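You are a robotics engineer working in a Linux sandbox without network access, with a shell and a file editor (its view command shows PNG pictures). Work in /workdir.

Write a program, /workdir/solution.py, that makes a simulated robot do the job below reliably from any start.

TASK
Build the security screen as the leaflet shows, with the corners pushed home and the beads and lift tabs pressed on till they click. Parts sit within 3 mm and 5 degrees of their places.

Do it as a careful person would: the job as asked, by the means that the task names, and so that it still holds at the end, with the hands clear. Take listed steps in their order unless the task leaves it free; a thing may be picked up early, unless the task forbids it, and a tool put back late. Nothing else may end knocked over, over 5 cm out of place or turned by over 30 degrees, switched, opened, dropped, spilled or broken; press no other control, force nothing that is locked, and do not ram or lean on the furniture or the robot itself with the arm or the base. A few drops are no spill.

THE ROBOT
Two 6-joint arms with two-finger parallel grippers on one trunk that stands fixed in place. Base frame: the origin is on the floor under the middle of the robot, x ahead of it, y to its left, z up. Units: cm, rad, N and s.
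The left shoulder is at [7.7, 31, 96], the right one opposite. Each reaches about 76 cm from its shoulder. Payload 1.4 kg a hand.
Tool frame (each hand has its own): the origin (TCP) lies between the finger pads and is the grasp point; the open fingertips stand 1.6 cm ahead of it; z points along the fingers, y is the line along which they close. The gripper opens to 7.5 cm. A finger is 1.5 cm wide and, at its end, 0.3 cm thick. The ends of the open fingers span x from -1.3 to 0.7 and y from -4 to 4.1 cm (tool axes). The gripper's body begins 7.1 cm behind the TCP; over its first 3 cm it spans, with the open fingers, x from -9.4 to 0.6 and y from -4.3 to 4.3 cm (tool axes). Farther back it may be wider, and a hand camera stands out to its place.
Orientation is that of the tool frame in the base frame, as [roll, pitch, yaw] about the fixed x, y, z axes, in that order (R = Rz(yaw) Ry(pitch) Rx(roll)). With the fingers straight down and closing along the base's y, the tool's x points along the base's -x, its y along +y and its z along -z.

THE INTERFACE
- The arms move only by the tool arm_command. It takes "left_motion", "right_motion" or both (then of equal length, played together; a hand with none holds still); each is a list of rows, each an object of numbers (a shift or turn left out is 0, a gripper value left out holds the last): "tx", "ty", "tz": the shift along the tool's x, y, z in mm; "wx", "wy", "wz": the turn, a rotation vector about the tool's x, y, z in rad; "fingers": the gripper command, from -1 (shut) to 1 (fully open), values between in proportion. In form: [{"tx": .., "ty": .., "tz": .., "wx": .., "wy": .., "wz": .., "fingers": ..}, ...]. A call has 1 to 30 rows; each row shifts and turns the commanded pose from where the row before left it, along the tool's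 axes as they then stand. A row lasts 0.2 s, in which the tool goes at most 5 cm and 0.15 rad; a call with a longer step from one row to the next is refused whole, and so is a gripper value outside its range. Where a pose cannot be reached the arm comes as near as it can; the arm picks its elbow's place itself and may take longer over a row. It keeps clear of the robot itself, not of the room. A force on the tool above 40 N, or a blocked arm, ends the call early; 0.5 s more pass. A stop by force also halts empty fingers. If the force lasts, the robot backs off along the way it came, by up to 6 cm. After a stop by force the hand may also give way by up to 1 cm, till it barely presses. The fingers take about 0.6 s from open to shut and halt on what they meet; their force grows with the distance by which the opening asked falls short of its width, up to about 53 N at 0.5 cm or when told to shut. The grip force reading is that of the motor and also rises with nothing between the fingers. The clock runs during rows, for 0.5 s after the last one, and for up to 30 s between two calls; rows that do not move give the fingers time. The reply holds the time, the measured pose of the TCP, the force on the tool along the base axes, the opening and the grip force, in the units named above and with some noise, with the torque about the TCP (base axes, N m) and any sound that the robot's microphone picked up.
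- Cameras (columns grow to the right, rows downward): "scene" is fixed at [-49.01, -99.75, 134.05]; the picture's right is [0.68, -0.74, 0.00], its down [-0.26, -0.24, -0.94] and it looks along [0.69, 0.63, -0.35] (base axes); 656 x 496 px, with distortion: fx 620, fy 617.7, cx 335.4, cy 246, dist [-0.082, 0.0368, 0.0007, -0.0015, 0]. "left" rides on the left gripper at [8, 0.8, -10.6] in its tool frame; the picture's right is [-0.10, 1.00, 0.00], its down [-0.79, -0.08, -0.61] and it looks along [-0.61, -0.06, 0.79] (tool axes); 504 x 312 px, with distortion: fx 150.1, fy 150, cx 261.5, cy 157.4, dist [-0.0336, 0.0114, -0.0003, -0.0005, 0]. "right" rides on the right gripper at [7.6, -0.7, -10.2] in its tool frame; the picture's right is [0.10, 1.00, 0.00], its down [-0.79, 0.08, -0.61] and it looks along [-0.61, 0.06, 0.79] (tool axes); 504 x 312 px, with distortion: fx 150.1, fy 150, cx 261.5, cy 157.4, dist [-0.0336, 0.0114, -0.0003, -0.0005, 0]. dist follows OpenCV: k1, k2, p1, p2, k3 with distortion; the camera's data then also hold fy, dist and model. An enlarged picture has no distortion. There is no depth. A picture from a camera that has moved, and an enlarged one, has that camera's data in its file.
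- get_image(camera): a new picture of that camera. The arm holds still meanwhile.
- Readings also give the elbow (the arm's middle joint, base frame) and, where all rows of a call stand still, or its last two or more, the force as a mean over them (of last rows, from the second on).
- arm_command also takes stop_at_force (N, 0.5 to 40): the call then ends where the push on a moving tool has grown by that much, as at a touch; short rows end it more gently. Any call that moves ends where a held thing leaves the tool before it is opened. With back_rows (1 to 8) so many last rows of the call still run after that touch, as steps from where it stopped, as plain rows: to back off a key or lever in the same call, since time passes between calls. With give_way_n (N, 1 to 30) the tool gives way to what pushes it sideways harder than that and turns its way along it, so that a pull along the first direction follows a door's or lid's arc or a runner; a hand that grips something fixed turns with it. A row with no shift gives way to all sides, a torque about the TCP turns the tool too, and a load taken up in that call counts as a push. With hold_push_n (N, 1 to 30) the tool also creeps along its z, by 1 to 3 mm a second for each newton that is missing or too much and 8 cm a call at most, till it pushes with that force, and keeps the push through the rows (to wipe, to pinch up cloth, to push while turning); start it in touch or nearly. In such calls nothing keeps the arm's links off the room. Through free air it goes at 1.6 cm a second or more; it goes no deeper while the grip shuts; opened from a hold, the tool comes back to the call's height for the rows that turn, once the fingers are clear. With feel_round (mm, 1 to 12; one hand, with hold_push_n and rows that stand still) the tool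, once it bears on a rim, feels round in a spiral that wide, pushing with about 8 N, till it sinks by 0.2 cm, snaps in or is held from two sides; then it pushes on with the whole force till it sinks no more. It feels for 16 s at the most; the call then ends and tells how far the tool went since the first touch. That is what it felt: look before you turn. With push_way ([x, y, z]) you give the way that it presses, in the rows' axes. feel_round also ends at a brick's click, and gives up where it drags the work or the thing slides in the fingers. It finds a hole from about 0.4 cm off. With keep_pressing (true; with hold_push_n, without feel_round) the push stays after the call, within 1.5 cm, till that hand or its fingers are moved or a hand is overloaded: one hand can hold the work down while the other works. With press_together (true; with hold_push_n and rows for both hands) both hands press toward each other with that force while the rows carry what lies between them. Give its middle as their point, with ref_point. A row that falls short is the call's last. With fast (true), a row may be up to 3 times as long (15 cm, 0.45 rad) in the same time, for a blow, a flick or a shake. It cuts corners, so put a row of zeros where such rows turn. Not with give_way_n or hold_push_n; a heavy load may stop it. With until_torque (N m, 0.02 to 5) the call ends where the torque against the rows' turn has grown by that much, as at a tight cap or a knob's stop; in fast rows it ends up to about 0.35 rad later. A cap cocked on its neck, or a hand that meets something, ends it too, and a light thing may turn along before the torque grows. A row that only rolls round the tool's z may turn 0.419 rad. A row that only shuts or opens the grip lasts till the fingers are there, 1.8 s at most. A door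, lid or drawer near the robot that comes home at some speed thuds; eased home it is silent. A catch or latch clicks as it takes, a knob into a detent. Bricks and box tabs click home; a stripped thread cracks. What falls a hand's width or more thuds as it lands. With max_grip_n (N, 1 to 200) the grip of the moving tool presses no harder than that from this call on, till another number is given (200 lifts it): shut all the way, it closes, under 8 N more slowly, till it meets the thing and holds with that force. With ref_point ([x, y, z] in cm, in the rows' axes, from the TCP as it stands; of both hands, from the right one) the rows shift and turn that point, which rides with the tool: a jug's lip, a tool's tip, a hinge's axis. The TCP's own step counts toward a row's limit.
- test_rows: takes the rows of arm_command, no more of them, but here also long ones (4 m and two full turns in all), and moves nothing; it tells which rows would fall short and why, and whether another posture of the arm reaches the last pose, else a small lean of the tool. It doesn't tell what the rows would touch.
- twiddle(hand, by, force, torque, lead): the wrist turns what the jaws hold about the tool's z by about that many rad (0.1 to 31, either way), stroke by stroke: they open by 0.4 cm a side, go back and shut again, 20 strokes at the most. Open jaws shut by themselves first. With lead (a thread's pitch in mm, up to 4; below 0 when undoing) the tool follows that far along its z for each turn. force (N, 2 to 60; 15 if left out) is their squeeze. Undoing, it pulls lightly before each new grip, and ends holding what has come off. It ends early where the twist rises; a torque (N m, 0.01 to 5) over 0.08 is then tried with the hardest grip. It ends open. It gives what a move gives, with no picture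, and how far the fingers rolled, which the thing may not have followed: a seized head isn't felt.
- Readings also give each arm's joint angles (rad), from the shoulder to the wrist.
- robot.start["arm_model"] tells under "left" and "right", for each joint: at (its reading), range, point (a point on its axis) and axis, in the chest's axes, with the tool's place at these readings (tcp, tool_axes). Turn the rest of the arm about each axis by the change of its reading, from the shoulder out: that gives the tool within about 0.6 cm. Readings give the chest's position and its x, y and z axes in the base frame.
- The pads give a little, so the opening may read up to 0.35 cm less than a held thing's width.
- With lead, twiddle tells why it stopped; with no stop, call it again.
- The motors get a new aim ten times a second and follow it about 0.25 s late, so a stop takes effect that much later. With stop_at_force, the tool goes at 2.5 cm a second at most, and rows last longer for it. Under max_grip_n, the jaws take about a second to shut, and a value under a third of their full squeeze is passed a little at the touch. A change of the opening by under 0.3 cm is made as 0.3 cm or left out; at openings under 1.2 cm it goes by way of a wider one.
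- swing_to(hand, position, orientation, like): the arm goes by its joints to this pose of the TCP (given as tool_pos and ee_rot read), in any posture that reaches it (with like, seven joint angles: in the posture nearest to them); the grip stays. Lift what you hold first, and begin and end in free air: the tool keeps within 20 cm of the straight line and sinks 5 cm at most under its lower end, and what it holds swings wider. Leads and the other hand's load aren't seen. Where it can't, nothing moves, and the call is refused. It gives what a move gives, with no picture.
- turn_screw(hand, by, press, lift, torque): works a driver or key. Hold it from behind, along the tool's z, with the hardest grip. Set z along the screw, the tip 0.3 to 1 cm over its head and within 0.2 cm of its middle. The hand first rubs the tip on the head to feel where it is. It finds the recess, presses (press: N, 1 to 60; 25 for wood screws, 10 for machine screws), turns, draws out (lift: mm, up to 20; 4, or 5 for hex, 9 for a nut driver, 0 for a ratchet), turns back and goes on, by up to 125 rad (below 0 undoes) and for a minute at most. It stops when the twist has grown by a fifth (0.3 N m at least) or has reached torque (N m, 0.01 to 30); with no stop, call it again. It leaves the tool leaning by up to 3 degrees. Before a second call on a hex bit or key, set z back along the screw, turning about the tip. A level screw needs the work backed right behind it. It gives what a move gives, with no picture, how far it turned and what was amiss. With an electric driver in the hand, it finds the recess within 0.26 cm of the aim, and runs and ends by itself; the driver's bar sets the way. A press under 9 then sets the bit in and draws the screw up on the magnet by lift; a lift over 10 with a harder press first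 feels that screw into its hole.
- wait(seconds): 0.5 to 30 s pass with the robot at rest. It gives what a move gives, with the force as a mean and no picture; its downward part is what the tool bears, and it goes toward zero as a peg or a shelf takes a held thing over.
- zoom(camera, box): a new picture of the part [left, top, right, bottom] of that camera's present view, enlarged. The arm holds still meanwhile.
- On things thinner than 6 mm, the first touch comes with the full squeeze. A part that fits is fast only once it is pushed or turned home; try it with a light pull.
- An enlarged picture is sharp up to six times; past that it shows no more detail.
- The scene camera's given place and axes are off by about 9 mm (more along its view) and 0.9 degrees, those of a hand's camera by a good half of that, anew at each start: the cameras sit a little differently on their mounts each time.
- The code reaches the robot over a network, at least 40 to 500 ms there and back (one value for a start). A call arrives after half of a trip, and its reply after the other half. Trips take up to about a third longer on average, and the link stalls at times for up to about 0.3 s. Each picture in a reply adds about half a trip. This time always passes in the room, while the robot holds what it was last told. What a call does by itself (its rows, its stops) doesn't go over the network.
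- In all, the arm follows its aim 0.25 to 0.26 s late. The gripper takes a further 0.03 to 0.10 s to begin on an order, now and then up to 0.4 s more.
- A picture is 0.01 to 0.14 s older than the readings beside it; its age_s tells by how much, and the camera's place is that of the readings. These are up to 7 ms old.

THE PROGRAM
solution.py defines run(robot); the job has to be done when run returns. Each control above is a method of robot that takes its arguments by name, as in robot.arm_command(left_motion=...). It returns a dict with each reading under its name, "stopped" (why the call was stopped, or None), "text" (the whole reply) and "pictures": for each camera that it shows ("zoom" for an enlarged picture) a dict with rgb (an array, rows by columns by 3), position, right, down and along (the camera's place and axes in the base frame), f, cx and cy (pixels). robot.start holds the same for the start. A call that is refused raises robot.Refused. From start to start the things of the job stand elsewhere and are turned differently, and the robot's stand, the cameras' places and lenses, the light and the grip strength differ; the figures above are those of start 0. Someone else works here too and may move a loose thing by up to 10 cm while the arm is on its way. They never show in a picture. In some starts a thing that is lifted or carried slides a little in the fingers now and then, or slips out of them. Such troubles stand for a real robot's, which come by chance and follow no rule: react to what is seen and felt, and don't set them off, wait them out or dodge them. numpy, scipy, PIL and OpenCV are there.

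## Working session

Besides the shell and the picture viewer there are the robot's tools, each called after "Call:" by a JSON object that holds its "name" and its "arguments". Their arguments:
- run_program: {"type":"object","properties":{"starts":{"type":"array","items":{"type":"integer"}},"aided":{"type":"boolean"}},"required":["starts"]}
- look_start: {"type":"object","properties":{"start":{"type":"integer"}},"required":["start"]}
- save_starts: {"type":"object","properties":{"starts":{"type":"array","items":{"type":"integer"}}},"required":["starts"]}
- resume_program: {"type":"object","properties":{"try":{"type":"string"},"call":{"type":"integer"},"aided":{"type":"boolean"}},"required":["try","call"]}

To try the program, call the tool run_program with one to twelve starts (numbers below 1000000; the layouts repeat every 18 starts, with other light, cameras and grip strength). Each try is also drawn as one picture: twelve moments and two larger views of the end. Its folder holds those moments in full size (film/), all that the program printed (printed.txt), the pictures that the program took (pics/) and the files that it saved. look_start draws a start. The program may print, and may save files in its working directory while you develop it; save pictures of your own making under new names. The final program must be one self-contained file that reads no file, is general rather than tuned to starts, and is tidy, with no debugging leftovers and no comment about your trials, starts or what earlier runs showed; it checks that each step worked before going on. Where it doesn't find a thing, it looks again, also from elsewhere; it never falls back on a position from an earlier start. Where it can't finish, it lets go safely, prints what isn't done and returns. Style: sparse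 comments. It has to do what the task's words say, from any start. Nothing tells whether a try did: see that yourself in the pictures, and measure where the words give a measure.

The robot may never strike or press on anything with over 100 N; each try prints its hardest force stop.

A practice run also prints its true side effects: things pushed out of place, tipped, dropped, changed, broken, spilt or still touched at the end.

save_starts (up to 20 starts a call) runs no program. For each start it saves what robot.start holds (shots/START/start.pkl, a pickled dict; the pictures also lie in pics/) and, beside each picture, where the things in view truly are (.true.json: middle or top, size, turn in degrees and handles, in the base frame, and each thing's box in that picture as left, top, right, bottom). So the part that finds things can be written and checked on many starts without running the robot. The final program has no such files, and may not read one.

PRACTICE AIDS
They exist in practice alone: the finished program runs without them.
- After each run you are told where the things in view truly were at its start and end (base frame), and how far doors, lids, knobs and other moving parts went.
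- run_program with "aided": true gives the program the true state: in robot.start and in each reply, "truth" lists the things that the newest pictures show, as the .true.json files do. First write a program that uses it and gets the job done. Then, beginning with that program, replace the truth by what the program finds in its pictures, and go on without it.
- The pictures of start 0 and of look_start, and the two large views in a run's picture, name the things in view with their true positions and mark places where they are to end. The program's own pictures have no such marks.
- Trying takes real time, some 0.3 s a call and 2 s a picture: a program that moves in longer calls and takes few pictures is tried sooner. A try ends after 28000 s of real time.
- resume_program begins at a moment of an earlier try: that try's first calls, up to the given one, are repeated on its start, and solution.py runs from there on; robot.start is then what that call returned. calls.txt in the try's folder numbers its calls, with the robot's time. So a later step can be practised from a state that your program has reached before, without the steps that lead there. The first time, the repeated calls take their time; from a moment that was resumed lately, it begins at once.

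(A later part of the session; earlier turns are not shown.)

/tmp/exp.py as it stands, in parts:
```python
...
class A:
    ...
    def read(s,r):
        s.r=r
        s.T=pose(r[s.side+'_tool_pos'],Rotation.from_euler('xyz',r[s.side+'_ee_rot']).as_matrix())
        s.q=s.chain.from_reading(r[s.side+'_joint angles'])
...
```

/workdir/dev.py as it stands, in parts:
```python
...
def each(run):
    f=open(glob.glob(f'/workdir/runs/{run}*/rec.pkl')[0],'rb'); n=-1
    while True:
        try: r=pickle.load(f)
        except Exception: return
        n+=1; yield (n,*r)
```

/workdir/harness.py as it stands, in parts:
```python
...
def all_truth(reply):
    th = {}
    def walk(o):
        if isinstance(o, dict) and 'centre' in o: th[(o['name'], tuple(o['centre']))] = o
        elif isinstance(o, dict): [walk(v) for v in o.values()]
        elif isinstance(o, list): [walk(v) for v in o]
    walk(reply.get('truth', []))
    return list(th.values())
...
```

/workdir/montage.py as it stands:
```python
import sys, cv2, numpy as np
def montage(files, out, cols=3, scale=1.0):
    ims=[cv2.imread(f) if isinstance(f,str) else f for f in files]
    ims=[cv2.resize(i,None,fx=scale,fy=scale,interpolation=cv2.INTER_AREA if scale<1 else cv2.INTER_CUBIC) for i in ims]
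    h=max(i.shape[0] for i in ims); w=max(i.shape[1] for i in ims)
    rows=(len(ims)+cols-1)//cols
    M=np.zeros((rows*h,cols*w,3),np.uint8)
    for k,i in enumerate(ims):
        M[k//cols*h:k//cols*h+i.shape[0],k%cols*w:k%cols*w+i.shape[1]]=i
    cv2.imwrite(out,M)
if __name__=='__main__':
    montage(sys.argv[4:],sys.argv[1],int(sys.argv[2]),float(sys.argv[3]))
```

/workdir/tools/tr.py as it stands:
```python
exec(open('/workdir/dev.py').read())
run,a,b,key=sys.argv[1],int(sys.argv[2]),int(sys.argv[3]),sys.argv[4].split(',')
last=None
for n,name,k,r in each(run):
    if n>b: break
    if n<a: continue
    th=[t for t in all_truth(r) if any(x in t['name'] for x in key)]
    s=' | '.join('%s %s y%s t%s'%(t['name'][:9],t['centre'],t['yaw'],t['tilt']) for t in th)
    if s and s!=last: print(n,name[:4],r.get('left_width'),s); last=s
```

```bash
cd /workdir && grep -n -i -A3 '"tab"' src/c_shapes.py | head -20 | cut -c1-200; sed -n '/^def all_grips/,$p' src/h_grips.py; sed -n '/^def guesses/,/^def /p; /    def find_missing/,$p' src/j_find.py
```

```text
112:    "tab": tab_shape(),
113-    "fence": Shape(plate((-9.5, 9.5), (-1.1, 1.1), 0.4), *[peg(x, 0, 0.35, 0.4, 0.6) for x in (-7.5, 0, 7.5)]),
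114-    "stand": Shape(box((-7, 7), (-2.8, 2.8), (0, 3.2))),
115-    "leaflet": Shape(Solid([(x, y, z) for y in (-21, 21) for x, z in ((0, 0), (9.65, 26.5), (19.3, 0))])),
def all_grips(body):
    if body.name == "corner":
        return (corner_grips(body, X_AXIS) + grips_at(body, (3.3, 0, 0), Y_AXIS, 1.56, 0.2, 3)
                + corner_grips(body, Y_AXIS) + grips_at(body, (0, 3.3, 0), X_AXIS, 1.56, 0.2, 3))
    if body.name == "tab":
        axis, width, heights = (Y_AXIS, 1.6, (1.0, 1.5)) if abs(body.T[2, 0]) > 0.9 else (X_AXIS, 2.8, (0.2, 0.4))
        return [g for z in (0.6, 0.8) for height in heights for g in grips_at(body, (0, 0, z), axis, width, height, height)]
    grips = []
    for place in (body.shape.points[:, 0].max() - 1.3) * np.array([0, -0.3, 0.3, -0.65, 0.65, -1, 1]):
        cost = 0.04 * place ** 2
        grips += rail_grips(body, place, cost) if body.name in RAILS else grips_at(body, (place, 0, 0), Y_AXIS, 1.1, 0.25, cost)
    return grips
def guesses(names, patch, eye):
    """The ways in which the named things could lie so as to be seen as that patch."""
    found = []
    for name in names:
        for lie in TAB_LIES if name == "tab" else [np.eye(4)]:
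            dots = apply(lie, SHAPES[name].dots)
            height = min(dots[:, 2].max(), HEIGHT + 2 * (name == "stand")) - 0.2
            cells = at_level(eye, patch[::3], TOP + height)[:, :2]
            centre = cells.mean(0)
            yaw = np.arctan2(*np.linalg.svd(cells - centre, full_matrices=False)[2][0, ::-1])
            face = grid((-11, 11.1, 0.4), (-2.8, 4.5, 0.4))
            face = face[SHAPES[name].gap(apply(inv(lie), [face + 0.1 * UP, face + 0.8 * UP])).min(0) < 0]
            for side in (-1, 0, 1) if name == "stand" else (0,):
                shown = face[face[:, 1] * side >= 0]
                poses = [flat(*centre, yaw + turn, TOP) @ pose(-shown.mean(0) * [1, 1, 0]) for turn in np.arange(24) * PI / 12]
                gaps = [cdist(apply(T, shown)[:, :2], cells) for T in poses]
                misses = np.array([np.sqrt(np.mean(gap.min(0) ** 2) + np.mean(gap.min(1) ** 2)) for gap in gaps])
                best = (misses <= np.roll(misses, 1)) & (misses <= np.roll(misses, -1)) | (name == "tab")
                step, end = (3, 24) if name == "tab" else (1, 24 if name in RAILS + ("corner",) else 12)
                found += [(misses[i], name, poses[i] @ lie) for i in range(0, end, step) if best[i]]
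    least = min(miss for miss, _, _ in found)
    found = [(name, T) for miss, name, T in found if miss < min(least + 0.2, 0.75)]
    return found + [(longer, T @ pose(end * X_AXIS)) for name, T in found for longer, end in LONGER.get(name, ())]


def shading(picture, camera, pixels, bodies, screens):
    def find_missing(self):
        """Follows up the leads on what is missing, and then searches the whole table."""
        world, visits = self.world, []
        while wanted := {PAINT[name] for name in self.missing()}:
            if len(visits) == 30:
                raise Failed("the %s can't be found" % self.missing()[0])
            leads = np.reshape([spot for paint, spot in world.leads if paint in wanted], (-1, 3))
            if world.named("fence"):
                leads = leads[self.on_table(leads)]
            spots = np.vstack([leads, grid((36, 61, 24), (-45, 46, 30), TOP)])
            promise = (cdist(spots, leads) < 6) @ (0.97 ** np.arange(len(leads))[::-1]) + 0.1
            spot = spots[np.argmax(promise * 0.25 ** sum(norm(spots - visited) < 8 for visited, _ in visits))]
            eyes = [eye for visited, eye in visits if norm(spot - visited) < 8]
            hand = world.left if spot[1] > (0, -20, 20)[len(eyes) % 3] else world.right
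            self.vantage(hand, np.vstack([leads[norm(leads - spot) < 10], around(spot, 12)]), eyes)
            self.scan(hand, len(eyes) % 2 == 0)
            visits.append((spot, hand.camera[:3, 3]))
        world.leads = []

    def scan(self, hand, shadows=False):
        """Looks for things that are not known yet, with or without telling shadows from black things."""
        world = self.world
        self.inspect(hand, [])
        wide = world.pictures[0]
        chart = Chart(wide, hand.camera, world.screens(hand) + [ROBOT] + world.named("mesh", "leaflet"))
        if not world.named("leaflet") and (T := chart.leaflet()) is not None:
            self.identify(hand, wide, [("leaflet", T)])
        for names, local, whole in chart.patches(world.bodies, shadows):
            patch, eye = apply(hand.camera, local), hand.camera[:3, 3]
            wanted = {name.replace("studded", "top") for name in self.missing()} & set(names)
            if not wanted or (trace(hand.camera, local / local[:, 2:], world.bodies, 0.5)[1] < 0).mean() < 0.6:
                continue
            count = len(world.bodies)
            if whole and (world.named("stand") or "short bead" not in names) and (options := guesses(names, patch, eye)):
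                self.identify(hand, world.shoot(hand, np.vstack([patch, around(patch.mean(0), 6)]), 4), options)
            world.leads += [(paint, patch.mean(0)) for paint in {PAINT[name] for name in wanted}]
            for body in world.bodies[count:]:
                world.leads = [lead for lead in world.leads if body.shape.gap(apply(inv(body.T), lead[1])) > 2]
            world.bodies = list(filter(self.plausible, world.bodies))

    def identify(self, hand, picture, options):
        """Fits each option to the picture, and takes the best in if the picture leaves no doubt about it."""
        world, trials, before, wanted = self.world, [], self.world.saved(), self.missing() + ["leaflet"]
        screens, world.pictures = world.bodies + world.screens(hand), [picture]
        corners = picture.pixels(np.vstack([apply(inv(hand.camera) @ T, SHAPES[name].points) for name, T in options]))
        region = cv2.fillConvexPoly(np.zeros(picture.rgb.shape[:2], np.uint8), cv2.convexHull(corners.astype(np.int32)), 1)
        pixels = np.argwhere(cv2.dilate(region, np.ones((15, 15))))[:, ::-1]
        pixels = self.random.permutation(pixels)[:2500]
        for name, T in options:
            bodies = [Body(name, T)] + [Body("mesh", T @ IN_STAND)] * (name == "stand")
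            world.spot(hand, bodies, 0.3 + 0.6 * (name in FIXTURES), 0.2 if name in ("corner", "tab") else 0.02)
            if bodies[1:]:
                world.doubt(bodies[1:], 0.2, 0.02, lying=False)
            world.fit(hand, [picture], bodies, screens)
            if name in RAILS + BEADS and world.agreement(hand, [picture], bodies)[0] < 0.6:
                world.refit(hand, bodies, 0.8, True)
            score, _, evidence = world.agreement(hand, [picture], bodies)
            blotch, filled = shading(picture, hand.camera, pixels, bodies, screens)
            trials.append(Trial(score * evidence / blotch ** 3, score, filled, bodies[0], world.saved()))
            world.restore(before)
        best = max(trials, key=lambda trial: trial.merit)
        body = best.body
        rival = max([t.merit for t in trials if cdist(t.body.points, body.points).min(1).max() > 0.5], default=0)
        world.restore(best.world)
        if body.name == "top rail":
            studs = self.studs(hand, picture, body)
            body.name = "studded rail" if studs > 0.2 else "top rail" if studs < 0.08 else None
            body.shape = SHAPES[body.name or "top rail"]
        score, filled = (0.28, 0.95) if body.name == "leaflet" else (0.55, 0.8)
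        if not (best.score > score and best.filled > filled and best.merit > 1.6 * rival and body.name in wanted):
            world.restore(before)

    def studs(self, hand, picture, rail):
        """How much more the top of a long rail is spotted where the studs would be than elsewhere."""
        spots = grid((-9, 10, 3), (0, 1), HEIGHT + 0.1)[:, None] + grid((-0.6, 0.61, 0.1), (-0.4, 0.41, 0.1))
        light = picture.tones(picture.sample(picture.pixels(apply(inv(hand.camera) @ rail.T, spots))))[..., 0]
        spotted = np.ptp(light.reshape(7, 13, 9), axis=1).max(1)
        return spotted[[1, 5]].mean() - np.median(spotted)
```

```bash
cd /workdir && tools/lg 032_start108 0 2440 'identify.*tab|FAILED|forget <tab|pick.*tab|stand_up' 110 | head -50; python3 - <<'E'
exec(open('/workdir/dev.py').read())
last=None
for n,name,k,r in each('032_start108'):
    th=[t for t in all_truth(r) if 'tab' in t['name']]
    if len(th)==2 and (last is None or abs(th[-1]['tilt']-last)>4): last=th[-1]['tilt']; print(n,last,th[-1]['centre'],end=' | ')
E
```

```text
[45 50] identify ['tab'] [49.52 -13.84] -> [<tab [50.3 -14.2]>]
[61 74] identify ['tab'] [55.69 -28.88] -> []
[66 80] identify ['tab'] [56.02 -29.44] -> [<tab [56.2 -29.4]>]
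[410 419] FAILED 4 the short rail could not be gripped where it lay
[429 448] FAILED 4 the short rail could not be gripped where it lay
[1510 1474] FAILED 18 there is no place for the black bead
[1681 1630] stand_up <tab [50. -14.]>
[1681 1630] pick right <tab [50. -14.]> grip(w2.8 c1.2 at [0. 1. 1.4] tilt -49)
[1706 1660] forget <tab [31.9 -0.3]>
[1713 1674] identify ['tab'] [31.15 -0.41] -> [<tab [31.5 -0.1]>]
[1713 1674] pick left <tab [31.5 -0.1]> grip(w0.3 c0.0 at [-0. 0. 2.9] tilt 0)
[1760 1732] stand_up <tab [56.1 -28.9]>
[1760 1732] pick right <tab [56.1 -28.9]> grip(w2.8 c0.3 at [0. 1.1 0.3] tilt 76)
[1788 1762] stand_up <tab [39.5 -27.7]>
[1788 1762] pick right <tab [39.5 -27.7]> grip(w2.8 c0.3 at [-0. 1.1 1.1] tilt 75)
[1807 1786] forget <tab [33.9 -8.6]>
[1816 1803] identify ['tab'] [34.66 -8.11] -> []
[1825 1824] identify ['tab'] [34.31 -8.9 ] -> []
[1843 1857] identify ['tab'] [34.77 -8.59] -> [<tab [34.6 -8.1]>]
[1843 1857] pick left <tab [34.6 -8.1]> grip(w0.3 c0.0 at [0.1 -0. 3. ] tilt 7)
[1862 1884] FAILED 20 the tab is not where it was
[1883 1906] forget <tab [31.7 -1.8]>
[1888 1913] identify ['tab'] [34.99 -7.31] -> [<tab [34.8 -7. ]>]
[1958 1967] stand_up <tab [34.9 -7.1]>
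[1958 1967] pick left <tab [34.9 -7.1]> grip(w2.8 c0.3 at [0. 1.1 0.9] tilt 75)
[1988 2008] forget <tab [32.4 -9.5]>
[1994 2023] identify ['tab'] [32.27 -9.46] -> []
[2002 2043] identify ['tab'] [32.55 -10.03] -> []
[2009 2062] identify ['tab'] [32.26 -9.45] -> []
[2034 2107] identify ['tab'] [32.49 -9.58] -> []
[2042 2121] identify ['tab'] [32.3 -9.46] -> []
[2046 2130] identify ['tab'] [32.2 -9.73] -> []
[2069 2169] identify ['tab'] [32.42 -9.75] -> []
[2099 2226] identify ['tab'] [32.37 -9.48] -> []
[2107 2243] identify ['tab'] [32.23 -9.65] -> []
[2107 2243] FAILED 20 the tab can't be found
[2112 2251] identify ['tab'] [32.32 -9.61] -> []
[2118 2265] identify ['tab'] [32.4 -9.77] -> []
[2125 2284] identify ['tab'] [32.46 -9.61] -> []
[2129 2291] identify ['tab'] [32.32 -9.65] -> []
[2137 2312] identify ['tab'] [32.01 -9.92] -> []
[2158 2348] identify ['tab'] [32.25 -10.04] -> []
[2187 2398] identify ['tab'] [32.17 -9.26] -> []
[2191 2405] identify ['tab'] [32.09 -10.28] -> []
[2217 2454] identify ['tab'] [32.82 -9.23] -> []
[2230 2481] identify ['tab'] [32.27 -9.62] -> []
[2239 2502] identify ['tab'] [32.55 -9.74] -> []
[2246 2520] identify ['tab'] [32.44 -9.37] -> [<tab [32.3 -9. ]>]
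[2268 2540] pick left <tab [32.2 -9. ]> grip(w0.3 c0.0 at [0.1 -0. 3. ] tilt 7)
[2279 2560] FAILED 20 the fingers met something at the tab
0 90 [56.1, -29.1, 74.8] | 1784 121 [39.3, -27.7, 74.7] | 1800 58 [34.1, -8.8, 78.8] | 1806 121 [34.7, -8.0, 74.7] | 1856 103 [34.8, -7.5, 74.8] | 1857 121 [34.9, -7.1, 74.7] | 1980 177 [32.0, -9.5, 78.2] | 2277 170 [32.1, -9.3, 75.0] | 2280 90 [32.1, -8.2, 74.8] | 2376 29 [33.4, -9.9, 79.4] | 2384 0 [33.5, -10.4, 75.0] | 
```

```bash
cd /workdir && sed -n '/^def tab_shape/,/^$/p' src/c_shapes.py | cut -c1-200; grep -n -A3 "^TAB_LIES" src/j_find.py | cut -c1-220; python3 tools/tr.py 032_start108 1770 1789 tab | sed 's/.*| //' | tr '\n' ';' | cut -c1-700; echo; cat > /tmp/a.py <<'E'
exec(open('/workdir/dev.py').read())
import collections,os
C=collections.Counter()
for run in sorted(os.listdir('/workdir/runs')):
    if run[:3] not in('029','030','031','032'): continue
    S=collections.Counter()
    try:
      for n,name,k,r in each(run):
        if name=='arm_command': continue
        for t in all_truth(r):
            if 'tab' in t['name'] and t['centre'][2]<75.5 and min(abs(t['tilt']),abs(t['tilt']-90))>6: S[round(t['tilt'])]+=1
    except Exception as e: pass
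    S={k:v for k,v in S.items() if v>5}
    if S: print(run,S,flush=True)
E
timeout 500 python3 /tmp/a.py
```

```text
def tab_shape():
    """Origin at the mouth of the hole for the stud, the fin up and along x."""
    xs, ys = (-1.4, 1.4), (-0.8, 0.8)
    foot = [box(*sides, (0, 0.6)) for s in (-1, 1) for sides in (((0.29 * s, 1.4 * s), ys), (xs, (0.29 * s, 0.8 * s)))]
    return Shape(*foot, box(xs, ys, (0.6, 1.0)), box(xs, (-0.17, 0.17), (1.0, 2.0)))

17:TAB_LIES = [np.eye(4), pose((0, 1, 0.8), rot((PI / 2, 0, 0))), pose((-1, 0, 1.4), rot((0, PI / 2, 0)))]
18-LONGER = {"short rail": [("top rail", -3.5), ("top rail", 3.5)], "short bead": [("black bead", -2.3), ("black bead", 2.3)]}
19-IN_STAND = pose((0, 0.1, 8.95), rot((PI / 2, 0, 0)))
20-# From where the left hand looks the table over: position, heading, tilt. The right hand mirrors them.
lift tab [56.1, -29.1, 74.8] y51.0 t90;lift tab [56.1, -29.2, 74.8] y51.0 t90;lift tab [56.0, -29.2, 78.2] y51.0 t90;lift tab [39.3, -27.7, 78.0] y16.0 t90;lift tab [39.2, -27.5, 76.5] y16.0 t90;lift tab [39.2, -27.2, 75.0] y16.0 t90;lift tab [39.2, -27.2, 74.8] y17.0 t90;lift tab [39.3, -27.7, 74.7] y17.0 t121;

032_start108 {121: 107, 180: 202}
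```

```bash
cd /workdir && tools/lg 032_start109 1645 1765 'hover|press |FAILED|forget|pick|settle|fit left|push_in|take_out|view gaps|agree black' 175 | head -48; python3 tools/tr.py 032_start109 1660 1765 'long cl' | sed 's/long clam//g' | cut -c1-110 | head -24
```

```text
[1645 1547] fit left [0. -0.03 0.04 0.23 0.07 0.02]
[1645 1547] view gaps [0. 0.01 0.01 -0.02 -0.04 0. -0.02 -0.03] skew -0.05 [np.float64(-0.01), np.float64(0.01)]
[1652 1552] fit left [-0.01 -0.04 -0.02 -0.2 0.08 -0.14]
[1652 1552] view gaps [0.01 -0. 0. 0. -0.02 0.01 -0.01 -0.02] skew -0.04 [np.float64(-0.0), np.float64(0.01)]
[1652 1552] pick left <black bead [57.4 34.8]> grip(w1.1 c0.8 at [-2.7 0. 2.3] tilt 0)
[1658 1560] fit left [-0.16 0.14 0.11 0.19 -0.01 0.01]
[1658 1560] agree black bead 0.76 29
[1661 1563] settle [-0.03 0.06 -0.15 -0.02 0.18 0.25] push [-0.3 -0.21 -0.27]
[1666 1568] settle [0.23 0.11 0.08 -0.11 0.06 0.07] push [0.59 0.15 -0.22]
[1669 1570] fit left [-0.06 -0.14 0.02 0.02 0.03 0.06] black bead [-0.02 -0.14 0.02 0.02 0.03 0.32]
[1676 1576] fit left [0.11 -0.12 -0.08 -0.22 -0.17 0.02] short rail [0.05 0.28 0. -0. -0. -0.06] corner [0.04 0.24 0. -0. -0. 0.07] corner [0.03 0.29 0. -0. -0. 0.04] top rail
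[1676 1576] agree black bead 0.83 20
[1676 1576] hover top bead [0,-1.60,2.10] 0.30
[1679 1580] settle [0.08 -0.09 0.2 -0.11 -0.34 0.11] push [0.13 0.47 1.73]
[1682 1580] fit left [-0.01 0.02 -0.02 0.2 0.05 0. ] short rail [0.15 -0.08 0. -0. -0. 0.3 ] corner [-0.15 0.11 0. 0. 0. 0.53] corner [0.14 -0.11 0. -0. -0. 0.44] top rail [-0
[1682 1580] hover top bead [0,0,1.90] 0.20
[1683 1582] settle [-0.05 0.05 -0.02 0.13 0.29 -0.16] push [0.39 0.25 1.63]
[1687 1583] fit left [0.03 -0.05 -0.01 -0.01 0.06 -0.01] short rail [-0.09 0.06 0. -0. 0. -0.26] corner [-0.09 0.13 0. -0. 0. -0.36] corner [0.02 0.13 0. -0. -0. -0.26] mesh [
[1687 1583] hover top bead [0,0,1.50] 0.15
[1688 1585] settle [0.05 -0.03 0.11 0.08 -0.14 0.09] push [0.35 0.17 1.55]
[1691 1585] fit left [-0.01 0. -0.01 0.04 0.09 -0.02]
[1692 1587] settle [-0.03 0.05 -0.02 0.06 -0.32 -0.11] push [-0.11 0.35 1.78]
[1697 1592] settle [0.04 0.02 -0.11 0.05 0.03 -0.24] push [0.18 -0.67 -2.73]
[1703 1596] settle [-0.08 -0.01 -0.01 -0.07 0.03 -0.07] push [0.43 -0.01 -1.88]
[1708 1601] fit left [0.04 0.02 0.04 -0.08 -0.06 0.07]
[1711 1604] settle [0.04 0.02 0.6 -0.19 -0.18 0.04] push [1.5 -0.57 -6.54]
[1712 1605] press 3.0 off [0.07 -0.08 0.88 -0.1 -0.27 -0.01] push [0.19 0.22 -5.16] w 0.25
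[1713 1606] press 8.0 off [0.05 0.04 0.85 -0.11 -0.14 0.1 ] push [0.24 0.27 -9.81] w 0.25
[1714 1607] press 12.0 off [0.09 0.03 0.94 -0.16 -0.04 0.1 ] push [0.37 0.34 -13.73] w 0.25
[1715 1608] press 16.0 off [0.11 -0.03 0.98 -0.07 -0.56 0.05] push [0.06 0.37 -17.13] w 0.25
[1716 1609] press 20.0 off [0.09 0.04 1.01 -0.18 -0.31 0.11] push [0.03 0.44 -20.88] w 0.25
[1717 1610] press 24.0 off [-0.07 -0.18 0.94 -0.26 0.07 0.01] push [-0.06 0.63 -24.15] w 0.25
[1718 1611] press 28.0 off [-0.17 -0.17 0.63 -0.34 0.53 0.12] push [-0.18 0.98 -26.61] w 0.25
[1719 1613] press 0.5 off [-0.06 -0.17 0.86 -0.51 0.19 0.15] push [-0.03 0.04 -1.22] w 0.25
[1720 1614] take_out top bead
[1724 1618] settle [-0.13 -0.07 -0.04 -0.2 0.22 -0.04] push [0.22 0.04 -1.44]
[1729 1623] settle [0.22 0. 0.23 0.1 -0.16 -0.03] push [0.08 0.35 0.27]
[1730 1624] settle [-0.05 0. -0.09 0.09 0.01 0.08] push [0.05 0.25 0.43]
[1747 1644] forget <black bead [45.6 1.7]>
[1750 1649] fit left [-0.03 0.02 -0.06 0.3 -0.29 -0.2 ]
[1758 1655] fit left [0.02 -0.01 0.09 -0.42 0.19 0.19] short rail [0.1 0.04 0. -0. -0. -0.01] corner [0.19 0.13 0. 0. 0. -0.07] corner [0.13 0.03 0. 0. -0. 0.42] top rail [0.1
[1758 1655] fit left [0. -0.01 0. 0.01 -0. -0.01]
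[1758 1655] fit left [0. -0. 0. 0.01 0. -0.01] top rail [0.01 -0.13 0. -0. -0. 0.01] mesh [-0.37 1.17 0. -0. -0. 4.86] brown bead [-0.32 0.5 0. -0. -0. 4.86] studded rail [-0.
[1758 1655] fit left [0. -0. 0. 0.01 0. -0.01]
[1758 1655] fit left [0. -0. 0. 0.01 0. -0. ] short rail [-0.18 -0. 0. 0. 0. -0.04] short bead [-0.18 -0. 0. 0. -0. -0.04]
[1758 1655] fit left [-0. -0. -0. 0. 0. 0.] short rail [-1.86 -0.15 0. -0. -0. 1.28] short bead [-1.83 -0.14 0. -0. 0. 1.28]
[1758 1655] fit left [-0. -0. 0. 0.01 -0. 0. ] short rail [-0.01 0.08 0. 0. 0. -1.2 ] short bead [-0.04 0.08 0. 0. -0. -1.2 ]
[1758 1655] fit left [-0. -0. 0. 0. -0. -0.]
1660 arm_ 2.48  [33.5, 35.5, 75.1] y-88.0 t0 |  [57.5, 34.8, 74.6] y-84.0 t0
1670 arm_ 1.02  [33.5, 35.5, 75.1] y-88.0 t0 |  [55.5, 34.6, 75.3] y-84.0 t6
1671 arm_ 1.02  [31.1, 35.9, 75.1] y-91.0 t0 |  [47.7, 35.6, 76.0] y-89.0 t2
1672 wait 1.02  [31.0, 35.9, 75.1] y-91.0 t0 |  [47.7, 35.6, 76.0] y-88.0 t5
1673 wait 1.02  [31.0, 35.9, 75.1] y-91.0 t0 |  [51.2, 36.2, 78.0] y-88.0 t1
1674 wait 1.02  [31.0, 35.9, 75.1] y-91.0 t0 |  [51.3, 36.2, 78.0] y-88.0 t1
1677 arm_ 1.02  [31.0, 35.9, 75.1] y-91.0 t0 |  [51.3, 36.6, 77.0] y-88.0 t1
1678 arm_ 1.02  [31.0, 35.9, 75.1] y-91.0 t0 |  [50.5, 36.5, 76.8] y-89.0 t1
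1679 arm_ 1.02  [31.0, 35.9, 75.1] y-91.0 t0 |  [51.1, 36.6, 77.4] y-88.0 t1
1683 arm_ 1.02  [31.0, 35.9, 75.1] y-91.0 t0 |  [49.4, 36.6, 76.9] y-88.0 t1
1684 wait 1.02  [31.0, 35.9, 75.1] y-91.0 t0 |  [49.3, 36.6, 76.9] y-88.0 t1
1688 arm_ 1.02  [31.0, 35.9, 75.1] y-91.0 t0 |  [49.4, 36.6, 76.7] y-88.0 t0
1692 arm_ 1.02  [31.0, 35.9, 75.1] y-91.0 t0 |  [49.0, 36.3, 76.6] y-88.0 t2
1693 arm_ 1.02  [31.0, 35.9, 75.1] y-91.0 t0 |  [49.2, 36.4, 76.4] y-88.0 t2
1695 arm_ 1.02  [31.0, 35.9, 75.1] y-91.0 t0 |  [49.2, 36.4, 76.3] y-88.0 t2
1696 arm_ 1.02  [31.0, 35.9, 75.1] y-91.0 t0 |  [49.2, 36.4, 76.1] y-88.0 t1
1697 arm_ 1.02  [31.0, 35.9, 75.1] y-91.0 t0 |  [49.2, 36.4, 76.0] y-89.0 t0
1698 arm_ 1.02  [31.0, 35.9, 75.1] y-91.0 t0 |  [49.2, 36.4, 76.0] y-88.0 t1
1699 arm_ 1.02  [31.0, 35.9, 75.1] y-91.0 t0 |  [49.3, 36.5, 76.0] y-88.0 t1
1700 arm_ 1.02  [31.0, 35.9, 75.1] y-91.0 t0 |  [49.3, 36.5, 76.0] y-88.0 t0
1705 arm_ 1.61  [31.0, 35.9, 75.1] y-91.0 t0 |  [49.3, 36.5, 76.0] y-89.0 t0
1731 arm_ 1.02  [31.0, 35.9, 75.1] y-91.0 t0 |  [49.1, 36.5, 76.0] y-88.0 t0
1733 arm_ 1.02  [31.0, 35.9, 75.1] y-91.0 t0 |  [49.0, 36.5, 79.4] y-88.0 t0
1734 arm_ 1.02  [31.0, 35.9, 75.1] y-91.0 t0 |  [45.7, 1.7, 80.6] y-97.0 t1
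```

```bash
cd /workdir && wc -l src/*.py && cat src/n_job.py && cat src/g_plan.py
```

```text
    81 src/a_math.py
    72 src/b_kin.py
   133 src/c_shapes.py
   182 src/d_edges.py
   223 src/e_hand.py
   251 src/f_world.py
   198 src/g_plan.py
    61 src/h_grips.py
   315 src/i_handle.py
   218 src/j_find.py
   317 src/k_build.py
   276 src/l_mesh.py
   210 src/m_trim.py
    86 src/n_job.py
  2623 total


# ---------------------------------------------------------------- the job

class Job(Fitter):
    def review(self):
        """Tells from where the parts lie which seats are taken."""
        self.parts = {}
        for seat, (name, _, anchor) in SEATS.items():
            for body in self.world.named(name):
                if seat not in self.parts and body not in self.parts.values() and anchor in [None, *self.parts]:
                    self.parts[seat], body.riders = body, []
                    if not self.seated(seat):
                        del self.parts[seat]
                    elif body.fast:
                        self.fasten(seat)

    def seated(self, seat):
        """Whether a part is in its seat, or lined up in front of it."""
        part, anchor = self.parts[seat], SEATS[seat].anchor
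        for joint in {(seat, anchor), (anchor, seat)} & set(JOINTS):
            return self.engaged(joint) or (abs(self.play(*joint) - (RUN_UP, 0, 0)) < (1.2, 0.8, 0.15)).all()
        turns = FLIPS if seat == "mesh" else [flat(0, 0, turn) for turn in (0, PI * (seat not in SIDES))]
        misses = np.array([between(self.seat_of(seat), part.T @ turn) for turn in turns]).reshape(-1, 2, 3)
        return (norm(misses) < (8 if seat in SIDES else 1.5, 0.3)).all(1).any()

    def recover(self):
        for hand in self.world.hands:
            self.empty(hand)
        self.find_missing()
        self.review()
        if self.parts and not self.world.right.held:
            self.view_frame(0.5)
            self.review()

    def steps(self):
        return [(self.lay_rail, "bottom rail"), *[(self.fit_corner, seat) for seat in CORNERS[:2]],
                (self.fit_side, "left rail"), (self.fit_side, "right rail"),
                (self.lay_rail, "top rail"), *[step for seat in CORNERS[2:] for step in ((self.draw_back,), (self.fit_corner, seat))],
                (self.fit_top,), (self.square_up,), (self.lay_mesh,), (self.seat_mesh,), (self.square_up,),
                *[(self.fit_bead, seat) for seat in SEATS if "bead" in seat],
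                (self.fit_tab, "left tab"), (self.fit_tab, "right tab"), (self.square_up,)]

    def perform(self, step, *seat):
        self.find_missing()
        step(*seat)

    def work(self):
        """Goes through the steps; after a mishap it takes stock and goes on with what is left."""
        mishaps = Counter()
        while sum(mishaps.values()) < 25 and max(mishaps.values(), default=0) < 8:
            step = None
            try:
                if mishaps:
                    self.recover()
                else:
                    self.survey()
                for step in self.steps():
                    self.perform(*step)
                return True
            except (Failed, LookupError, ValueError) as mishap:
                print("Taking stock, since %s." % mishap)
                mishaps[step] += 1
        return False

    def withdraw(self, hand):
        self.empty(hand)
        if hand.held:
            self.bring(hand, self.mesh_home, 6.5)
            self.lower(hand, self.mesh_home)
            hand.set_width(3.0)
            self.world.place(hand.held, self.mesh_home)
            hand.held = None
            hand.line(raised(hand.T, 13))
        self.park(hand)


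def run(robot):
    cv2.setNumThreads(1)
    job = Job(World(robot))
    built = job.work()
    for hand in job.world.hands:
        with suppress(Failed):
            job.withdraw(hand)
    missing = [seat for seat in SEATS if seat not in job.parts or seat not in SIDES + CORNERS and not job.done(seat)]
    print("The screen is built." if built else "Not done: " + (", ".join(missing) or "pushing the corners home"))

# ---------------------------------------------------------------- moving without touching

# Balls (x, y, z, radius) in tool axes that cover the hand, and dots on one finger.
HAND_BALLS = np.array([(x, y, -8.2, 1.9) for x in (-8.4, -5.7, -3, -0.3) for y in (-3.1, 0, 3.1)]
                      + [(-4.4, 0, z, 3.6) for z in (-11.5, -14.5, -17.5)] + [(-8.6, 0, -10.5, 2.2)]
                      + [(x, 0, -12, 1.6) for x in (0.5, 3, 5.5)] + [(8.7, 0, -11.6, 2.9)])
FINGER_DOTS = np.array([(x, y, z, radius) for z, outer, back, count, radius in (
    (1.6, 0.27, -0.57, 3, 0), (1.0, 0.38, -1.1, 3, 0), (0.3, 0.5, -1.7, 4, 0), (-1.1, 0.75, -2.9, 4, 0.1),
    (-3, 1.5, -4.5, 4, 0.3), (-4.7, 2.2, -6.2, 4, 0.4), (-6.2, 2.2, -9.5, 5, 0.5))
    for x in np.linspace(back, 0.57, count) for y in (0, outer)])
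DROOP = 0.15  # how far the mesh may hang down from the fingers
ROBOT = Body("robot", np.eye(4), Shape(box((-9, 16.8), (-47, 47), (78.5, 85.5), False),
                                       box((-9, 3), (-5, 5), (85, 190), False)))
UNSEEN = [Body("stand", ORIGIN, Shape(box((20, 99), (-80, 80), (70, 91.5), False))),
          Body("leaflet", ORIGIN, Shape(box((66, 99), (-45, 45), (70, 101), False)))]


def facing(heading, tilt=0.0, lean=0.0):
    """Fingers down with the camera on the side opposite to heading; tilt swings the tips towards heading."""
    return rot(heading * UP) @ rot((lean, 0, 0)) @ rot((0, PI - tilt, 0))


def carry(T, dots):
    world = np.einsum("nij,kj->nki", T[:, :3, :3], dots[:, :3]) + T[:, None, :3, 3]
    return np.concatenate([world, np.tile(dots[:, 3:], (len(T), 1, 1))], -1)


def finger_dots(width):
    return np.vstack([(FINGER_DOTS + [0, width / 2, 0, 0]) * [1, side, 1, 1] for side in (-1, 1)])


def arm_balls(hand, q, T):
    chain = hand.chain
    out = np.c_[np.cos(q[:, 0]), np.sin(q[:, 0]), np.zeros(len(q))]

    def towards(angle):
        return np.sin(angle)[:, None] * out + np.cos(angle)[:, None] * UP

    shoulder = chain.base + chain.shoulder * out
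    elbow = shoulder + chain.upper * towards(q[:, 1])
    wrist = elbow + chain.fore * towards(q[:, 1] + q[:, 2] + chain.crook)
    pitch = q[:, 1:4].sum(1)
    motor = wrist + chain.neck * towards(pitch) + 6.3 * towards(pitch - PI / 2)
    centres = [*np.linspace(shoulder, elbow, 5), *np.linspace(elbow, wrist, 6)[1:], motor]
    links = np.concatenate([np.stack(centres, 1), np.full((len(q), len(centres), 1), 4.8)], -1)
    return np.concatenate([links, carry(T, HAND_BALLS)], 1)


def gap_to(balls, bodies, horizon=4.0):
    """For each set of balls, the least distance to the bodies (up to horizon)."""
    flat_balls = balls.reshape(-1, 4)
    gaps = np.full(len(flat_balls), horizon)
    low, high = (flat_balls[:, :3] + sign * (flat_balls[:, 3:] + horizon) for sign in (-1, 1))
    for body in bodies:
        points = body.points
        near = np.flatnonzero(low[:, 2] < points[:, 2].max())
        near = near[((low[near] < points.max(0)) & (high[near] > points.min(0))).all(1)]
        if len(near):
            gap = body.shape.gap(apply(inv(body.T), flat_balls[near, :3])) - flat_balls[near, 3]
            standing = body.name in ("mesh", "leaflet") and np.ptp(points[:, 2]) > 8
            gaps[near] = np.minimum(gaps[near], gap - 0.8 * standing)
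    return gaps.reshape(balls.shape[:2]).min(1)


class Planner:
    def __init__(self, world):
        self.world = world
        self.random = np.random.default_rng(0)

    def load_dots(self, body, rel):
        """Dots, in tool axes, on a body and its riders when it is held at rel."""
        back = rel @ inv(body.T)
        dots = np.vstack([apply(back @ b.T, b.shape.dots) for b in body.group])
        return np.c_[dots, DROOP * norm(dots) * (body.name == "mesh")]

    def clearance(self, hand, T, width, ignore=(), load=None, partner=True):
        """For each pose, the least distance of arm, fingers and load to anything else; negative out of reach."""
        T = np.array(T).reshape(-1, 4, 4)
        q, room = hand.joints(T)
        result, fine = np.full(len(T), -9.0), room > 0.02
        if not fine.any():
            return result
        q, T = q[fine], T[fine]
        dots = finger_dots(width) if load is None else np.vstack([finger_dots(width), load])
        arm = arm_balls(hand, q, T)
        balls = np.concatenate([arm[:, 3:], carry(T, dots)], 1)
        bodies = [b for b in self.world.bodies if b not in ignore and b.parent is not hand]
        bodies += [space for space in UNSEEN if not self.world.named(space.name)]
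        height = balls[..., 2] - np.where(balls[..., 3] > 0, balls[..., 3], -0.4) - TOP
        gaps = np.minimum(gap_to(balls, bodies + [ROBOT]), height.min(1))
        theirs = arm[:, :4]
        gaps = np.minimum(gaps, (norm(arm[:, 11:, None, :3] - theirs[:, None, :, :3]) - 8).min((1, 2)))
        other = self.world.other(hand)
        theirs = np.array([(*other.chain.base + (2, 0, 2), 5.5)])
        if partner:
            tips = np.array([(x, s * other.width / 2, z, r) for s in (-1, 1) for x, z, r in ((0, 0, 1.8), (-2, -4, 3.5))])
            theirs = np.vstack([arm_balls(other, other.true_q[None], other.T[None])[0], carry(other.T[None], tips)[0]])
        mine = np.concatenate([arm[:, 3:], carry(T, dots[::5] * [1, 1, 1, 0])], 1).reshape(-1, 4)
        apart = cdist(mine[:, :3], theirs[:, :3]) - mine[:, 3:] - theirs[:, 3]
        gaps = np.minimum(gaps, apart.reshape(len(T), -1).min(1) - 4)
        result[fine] = gaps
        return result

    def coordinates(self, hand, T):
        """A pose as base yaw, wrist radius, fingertip height, hand pitch, swing and roll."""
        q = hand.chain.inverse(T)[0]
        radius = norm((apply(T, hand.chain.wrist) - hand.chain.base)[:2])
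        return np.array([q[0], radius, T[2, 3], q[1:4].sum(), q[4], q[5]])

    def sweep(self, hand, knots):
        pieces = []
        for a, b in zip(knots, knots[1:]):
            count = int(norm((b - a) * [50, 1, 1, 25, 20, 14]) / 1.2) + 1
            pieces.append(np.linspace(a, b, count + 1)[1:])
        u = np.vstack(pieces)
        T = np.tile(np.eye(4), (len(u), 1, 1))
        T[:, :3, :3] = (Rotation.from_euler("ZYX", u[:, [0, 3, 4]]) * Rotation.from_euler("Z", u[:, 5:])).as_matrix()
        wrist = hand.chain.base[:2] + u[:, 1:2] * np.c_[np.cos(u[:, 0]), np.sin(u[:, 0])]
        T[:, :2, 3] = wrist - (T[:, :3, :3] @ hand.chain.wrist)[:, :2]
        T[:, 2, 3] = u[:, 2]
        return T

    def route(self, hand, goal, width, partner=True):
        load = self.load_dots(hand.held, hand.held.rel) if hand.held else None
        ends = self.clearance(hand, [hand.T, goal], width, load=load, partner=partner)
        if ends[1] < 0:
            return None
        a, b = self.coordinates(hand, hand.T), self.coordinates(hand, goal)
        for attempt in range(400):
            spread = np.array([0.3, 9, 9, 0.4, 0.3, 0.5]) * min(1.5, attempt / 25)
            vias = [a + (b - a) * share + spread * self.random.normal(size=6) * [1, 1, 0, 1, 1, 1]
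                    + [0, 0, spread[2] * self.random.uniform(0.5, 2.5), -spread[3] / 2, 0, 0]
                    for share in ((0.5,), (0.1, 0.9))[attempt % 2]]
            path = self.sweep(hand, [a, *vias, b])
            index = np.arange(len(path))
            wanted = np.minimum(1.5, np.minimum(ends[0] + 0.15 * index, ends[1] + 0.15 * index[::-1]) - 0.25)
            wanted[2:] = np.maximum(wanted[2:], -1 + 0.15 * index[2:]).clip(max=np.maximum(wanted[2:], 0))
            if hand.joints(path[2:])[1].min(initial=1) > 0.02 and all(
                    (self.clearance(hand, path[k::3], width, load=load, partner=partner) >= wanted[k::3]).all()
                    for k in range(min(3, len(path)))):
                return path
        return None

    def travel(self, hand, goal, width=None, alone=False):
        """Moves through free air; the other arm makes way if it has to."""
        self.world.age()
        if hand.out_of_step:
            hand.catch_up()
        if width is not None and width < hand.width - 2:
            hand.set_width(width)
        widest = max(hand.width, width or 0)
        path = self.route(hand, goal, widest)
        other = self.world.other(hand)
        if path is None and not other.held and not alone:
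            self.park(other)
            path = self.route(hand, goal, widest)
        if path is None:
            raise Failed("no free way for the %s arm" % hand.side)
        hand.follow([*path[2:-2:3], goal], 4.8, width)
        hand.catch_up()

    def rest(self, hand):
        heading = 1.15 * hand.out
        return pose(hand.chain.base + rot(heading * UP) @ (24, 0, 5), facing(heading, 0.25))

    def park(self, hand):
        if norm(hand.T[:3, 3] - self.rest(hand)[:3, 3]) > 3:
            self.travel(hand, self.rest(hand), alone=True)

    def vantage(self, hand, points, shun=(), face=UP):
        """Moves to where the camera has a clear view of those points, away from the shunned camera places."""
        world, points = self.world, np.array(points)
        centre, lens = points.mean(0), inv(hand.T) @ hand.camera
        bearing = np.arctan2(*(centre - hand.chain.base)[1::-1])
        blinds = world.named("mesh", "leaflet") + world.screens(hand)[2:4] + world.screens(hand)[5:]
        choices = []
        for turn, slant, distance, aside, swing in itertools.product(
                (0, -0.5, 0.5, -1.1, 1.1, -1.6, 1.6), (0.1, 0.35, 0.6, 0.85, 1.0), (19, 24, 30, 38, 46, 54),
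                (-0.05, 0.15, 0.35), (0, -0.6, 0.6)):
            R = facing(bearing + turn + swing, slant - aside)
            eye = centre - distance * facing(bearing + turn, slant)[:, 2]
            T = pose(eye - R @ lens[:3, 3], R)
            local = apply(inv(T @ lens), points)
            rays = local / np.maximum(local[:, 2:], 1)
            seen = (abs(rays[:, 0]) < 1.3) & (rays[:, 1] > -0.95) & (rays[:, 1] < -0.08 + 1.2 * (abs(rays[:, 0]) - 0.45).clip(0))
            cost = 0.012 * distance - 1.2 * unit(eye - centre) @ face + 0.05 * abs(turn) + self.random.uniform(0, 0.08)
            cost += 0.15 * (abs(swing) + (aside < 0)) + sum(norm(eye - place) < 12 for place in shun)
            choices.append((cost - 2 * seen.mean(), cost, T, rays, local[:, 2], seen))
        load = self.load_dots(hand.held, hand.held.rel) if hand.held else None
        poses = np.array([choice[2] for choice in choices])
        free = (self.clearance(hand, poses, OPEN, load=load, partner=bool(world.other(hand).held)) > 2) & (poses[:, 2, 3] > TOP + 6)
        best = sorted((choice for choice, fine in zip(choices, free) if fine), key=lambda choice: choice[0])[:40]
        best.sort(key=lambda c: c[1] - 2 * (c[5] & (trace(c[2] @ lens, c[3], blinds) > c[4] - 1)).mean())
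        for choice in best[:8]:
            if self.route(hand, choice[2], OPEN, bool(world.other(hand).held)) is not None:
                return self.travel(hand, choice[2], None if hand.held else OPEN)
        raise Failed("the %s camera gets no view" % hand.side)
```

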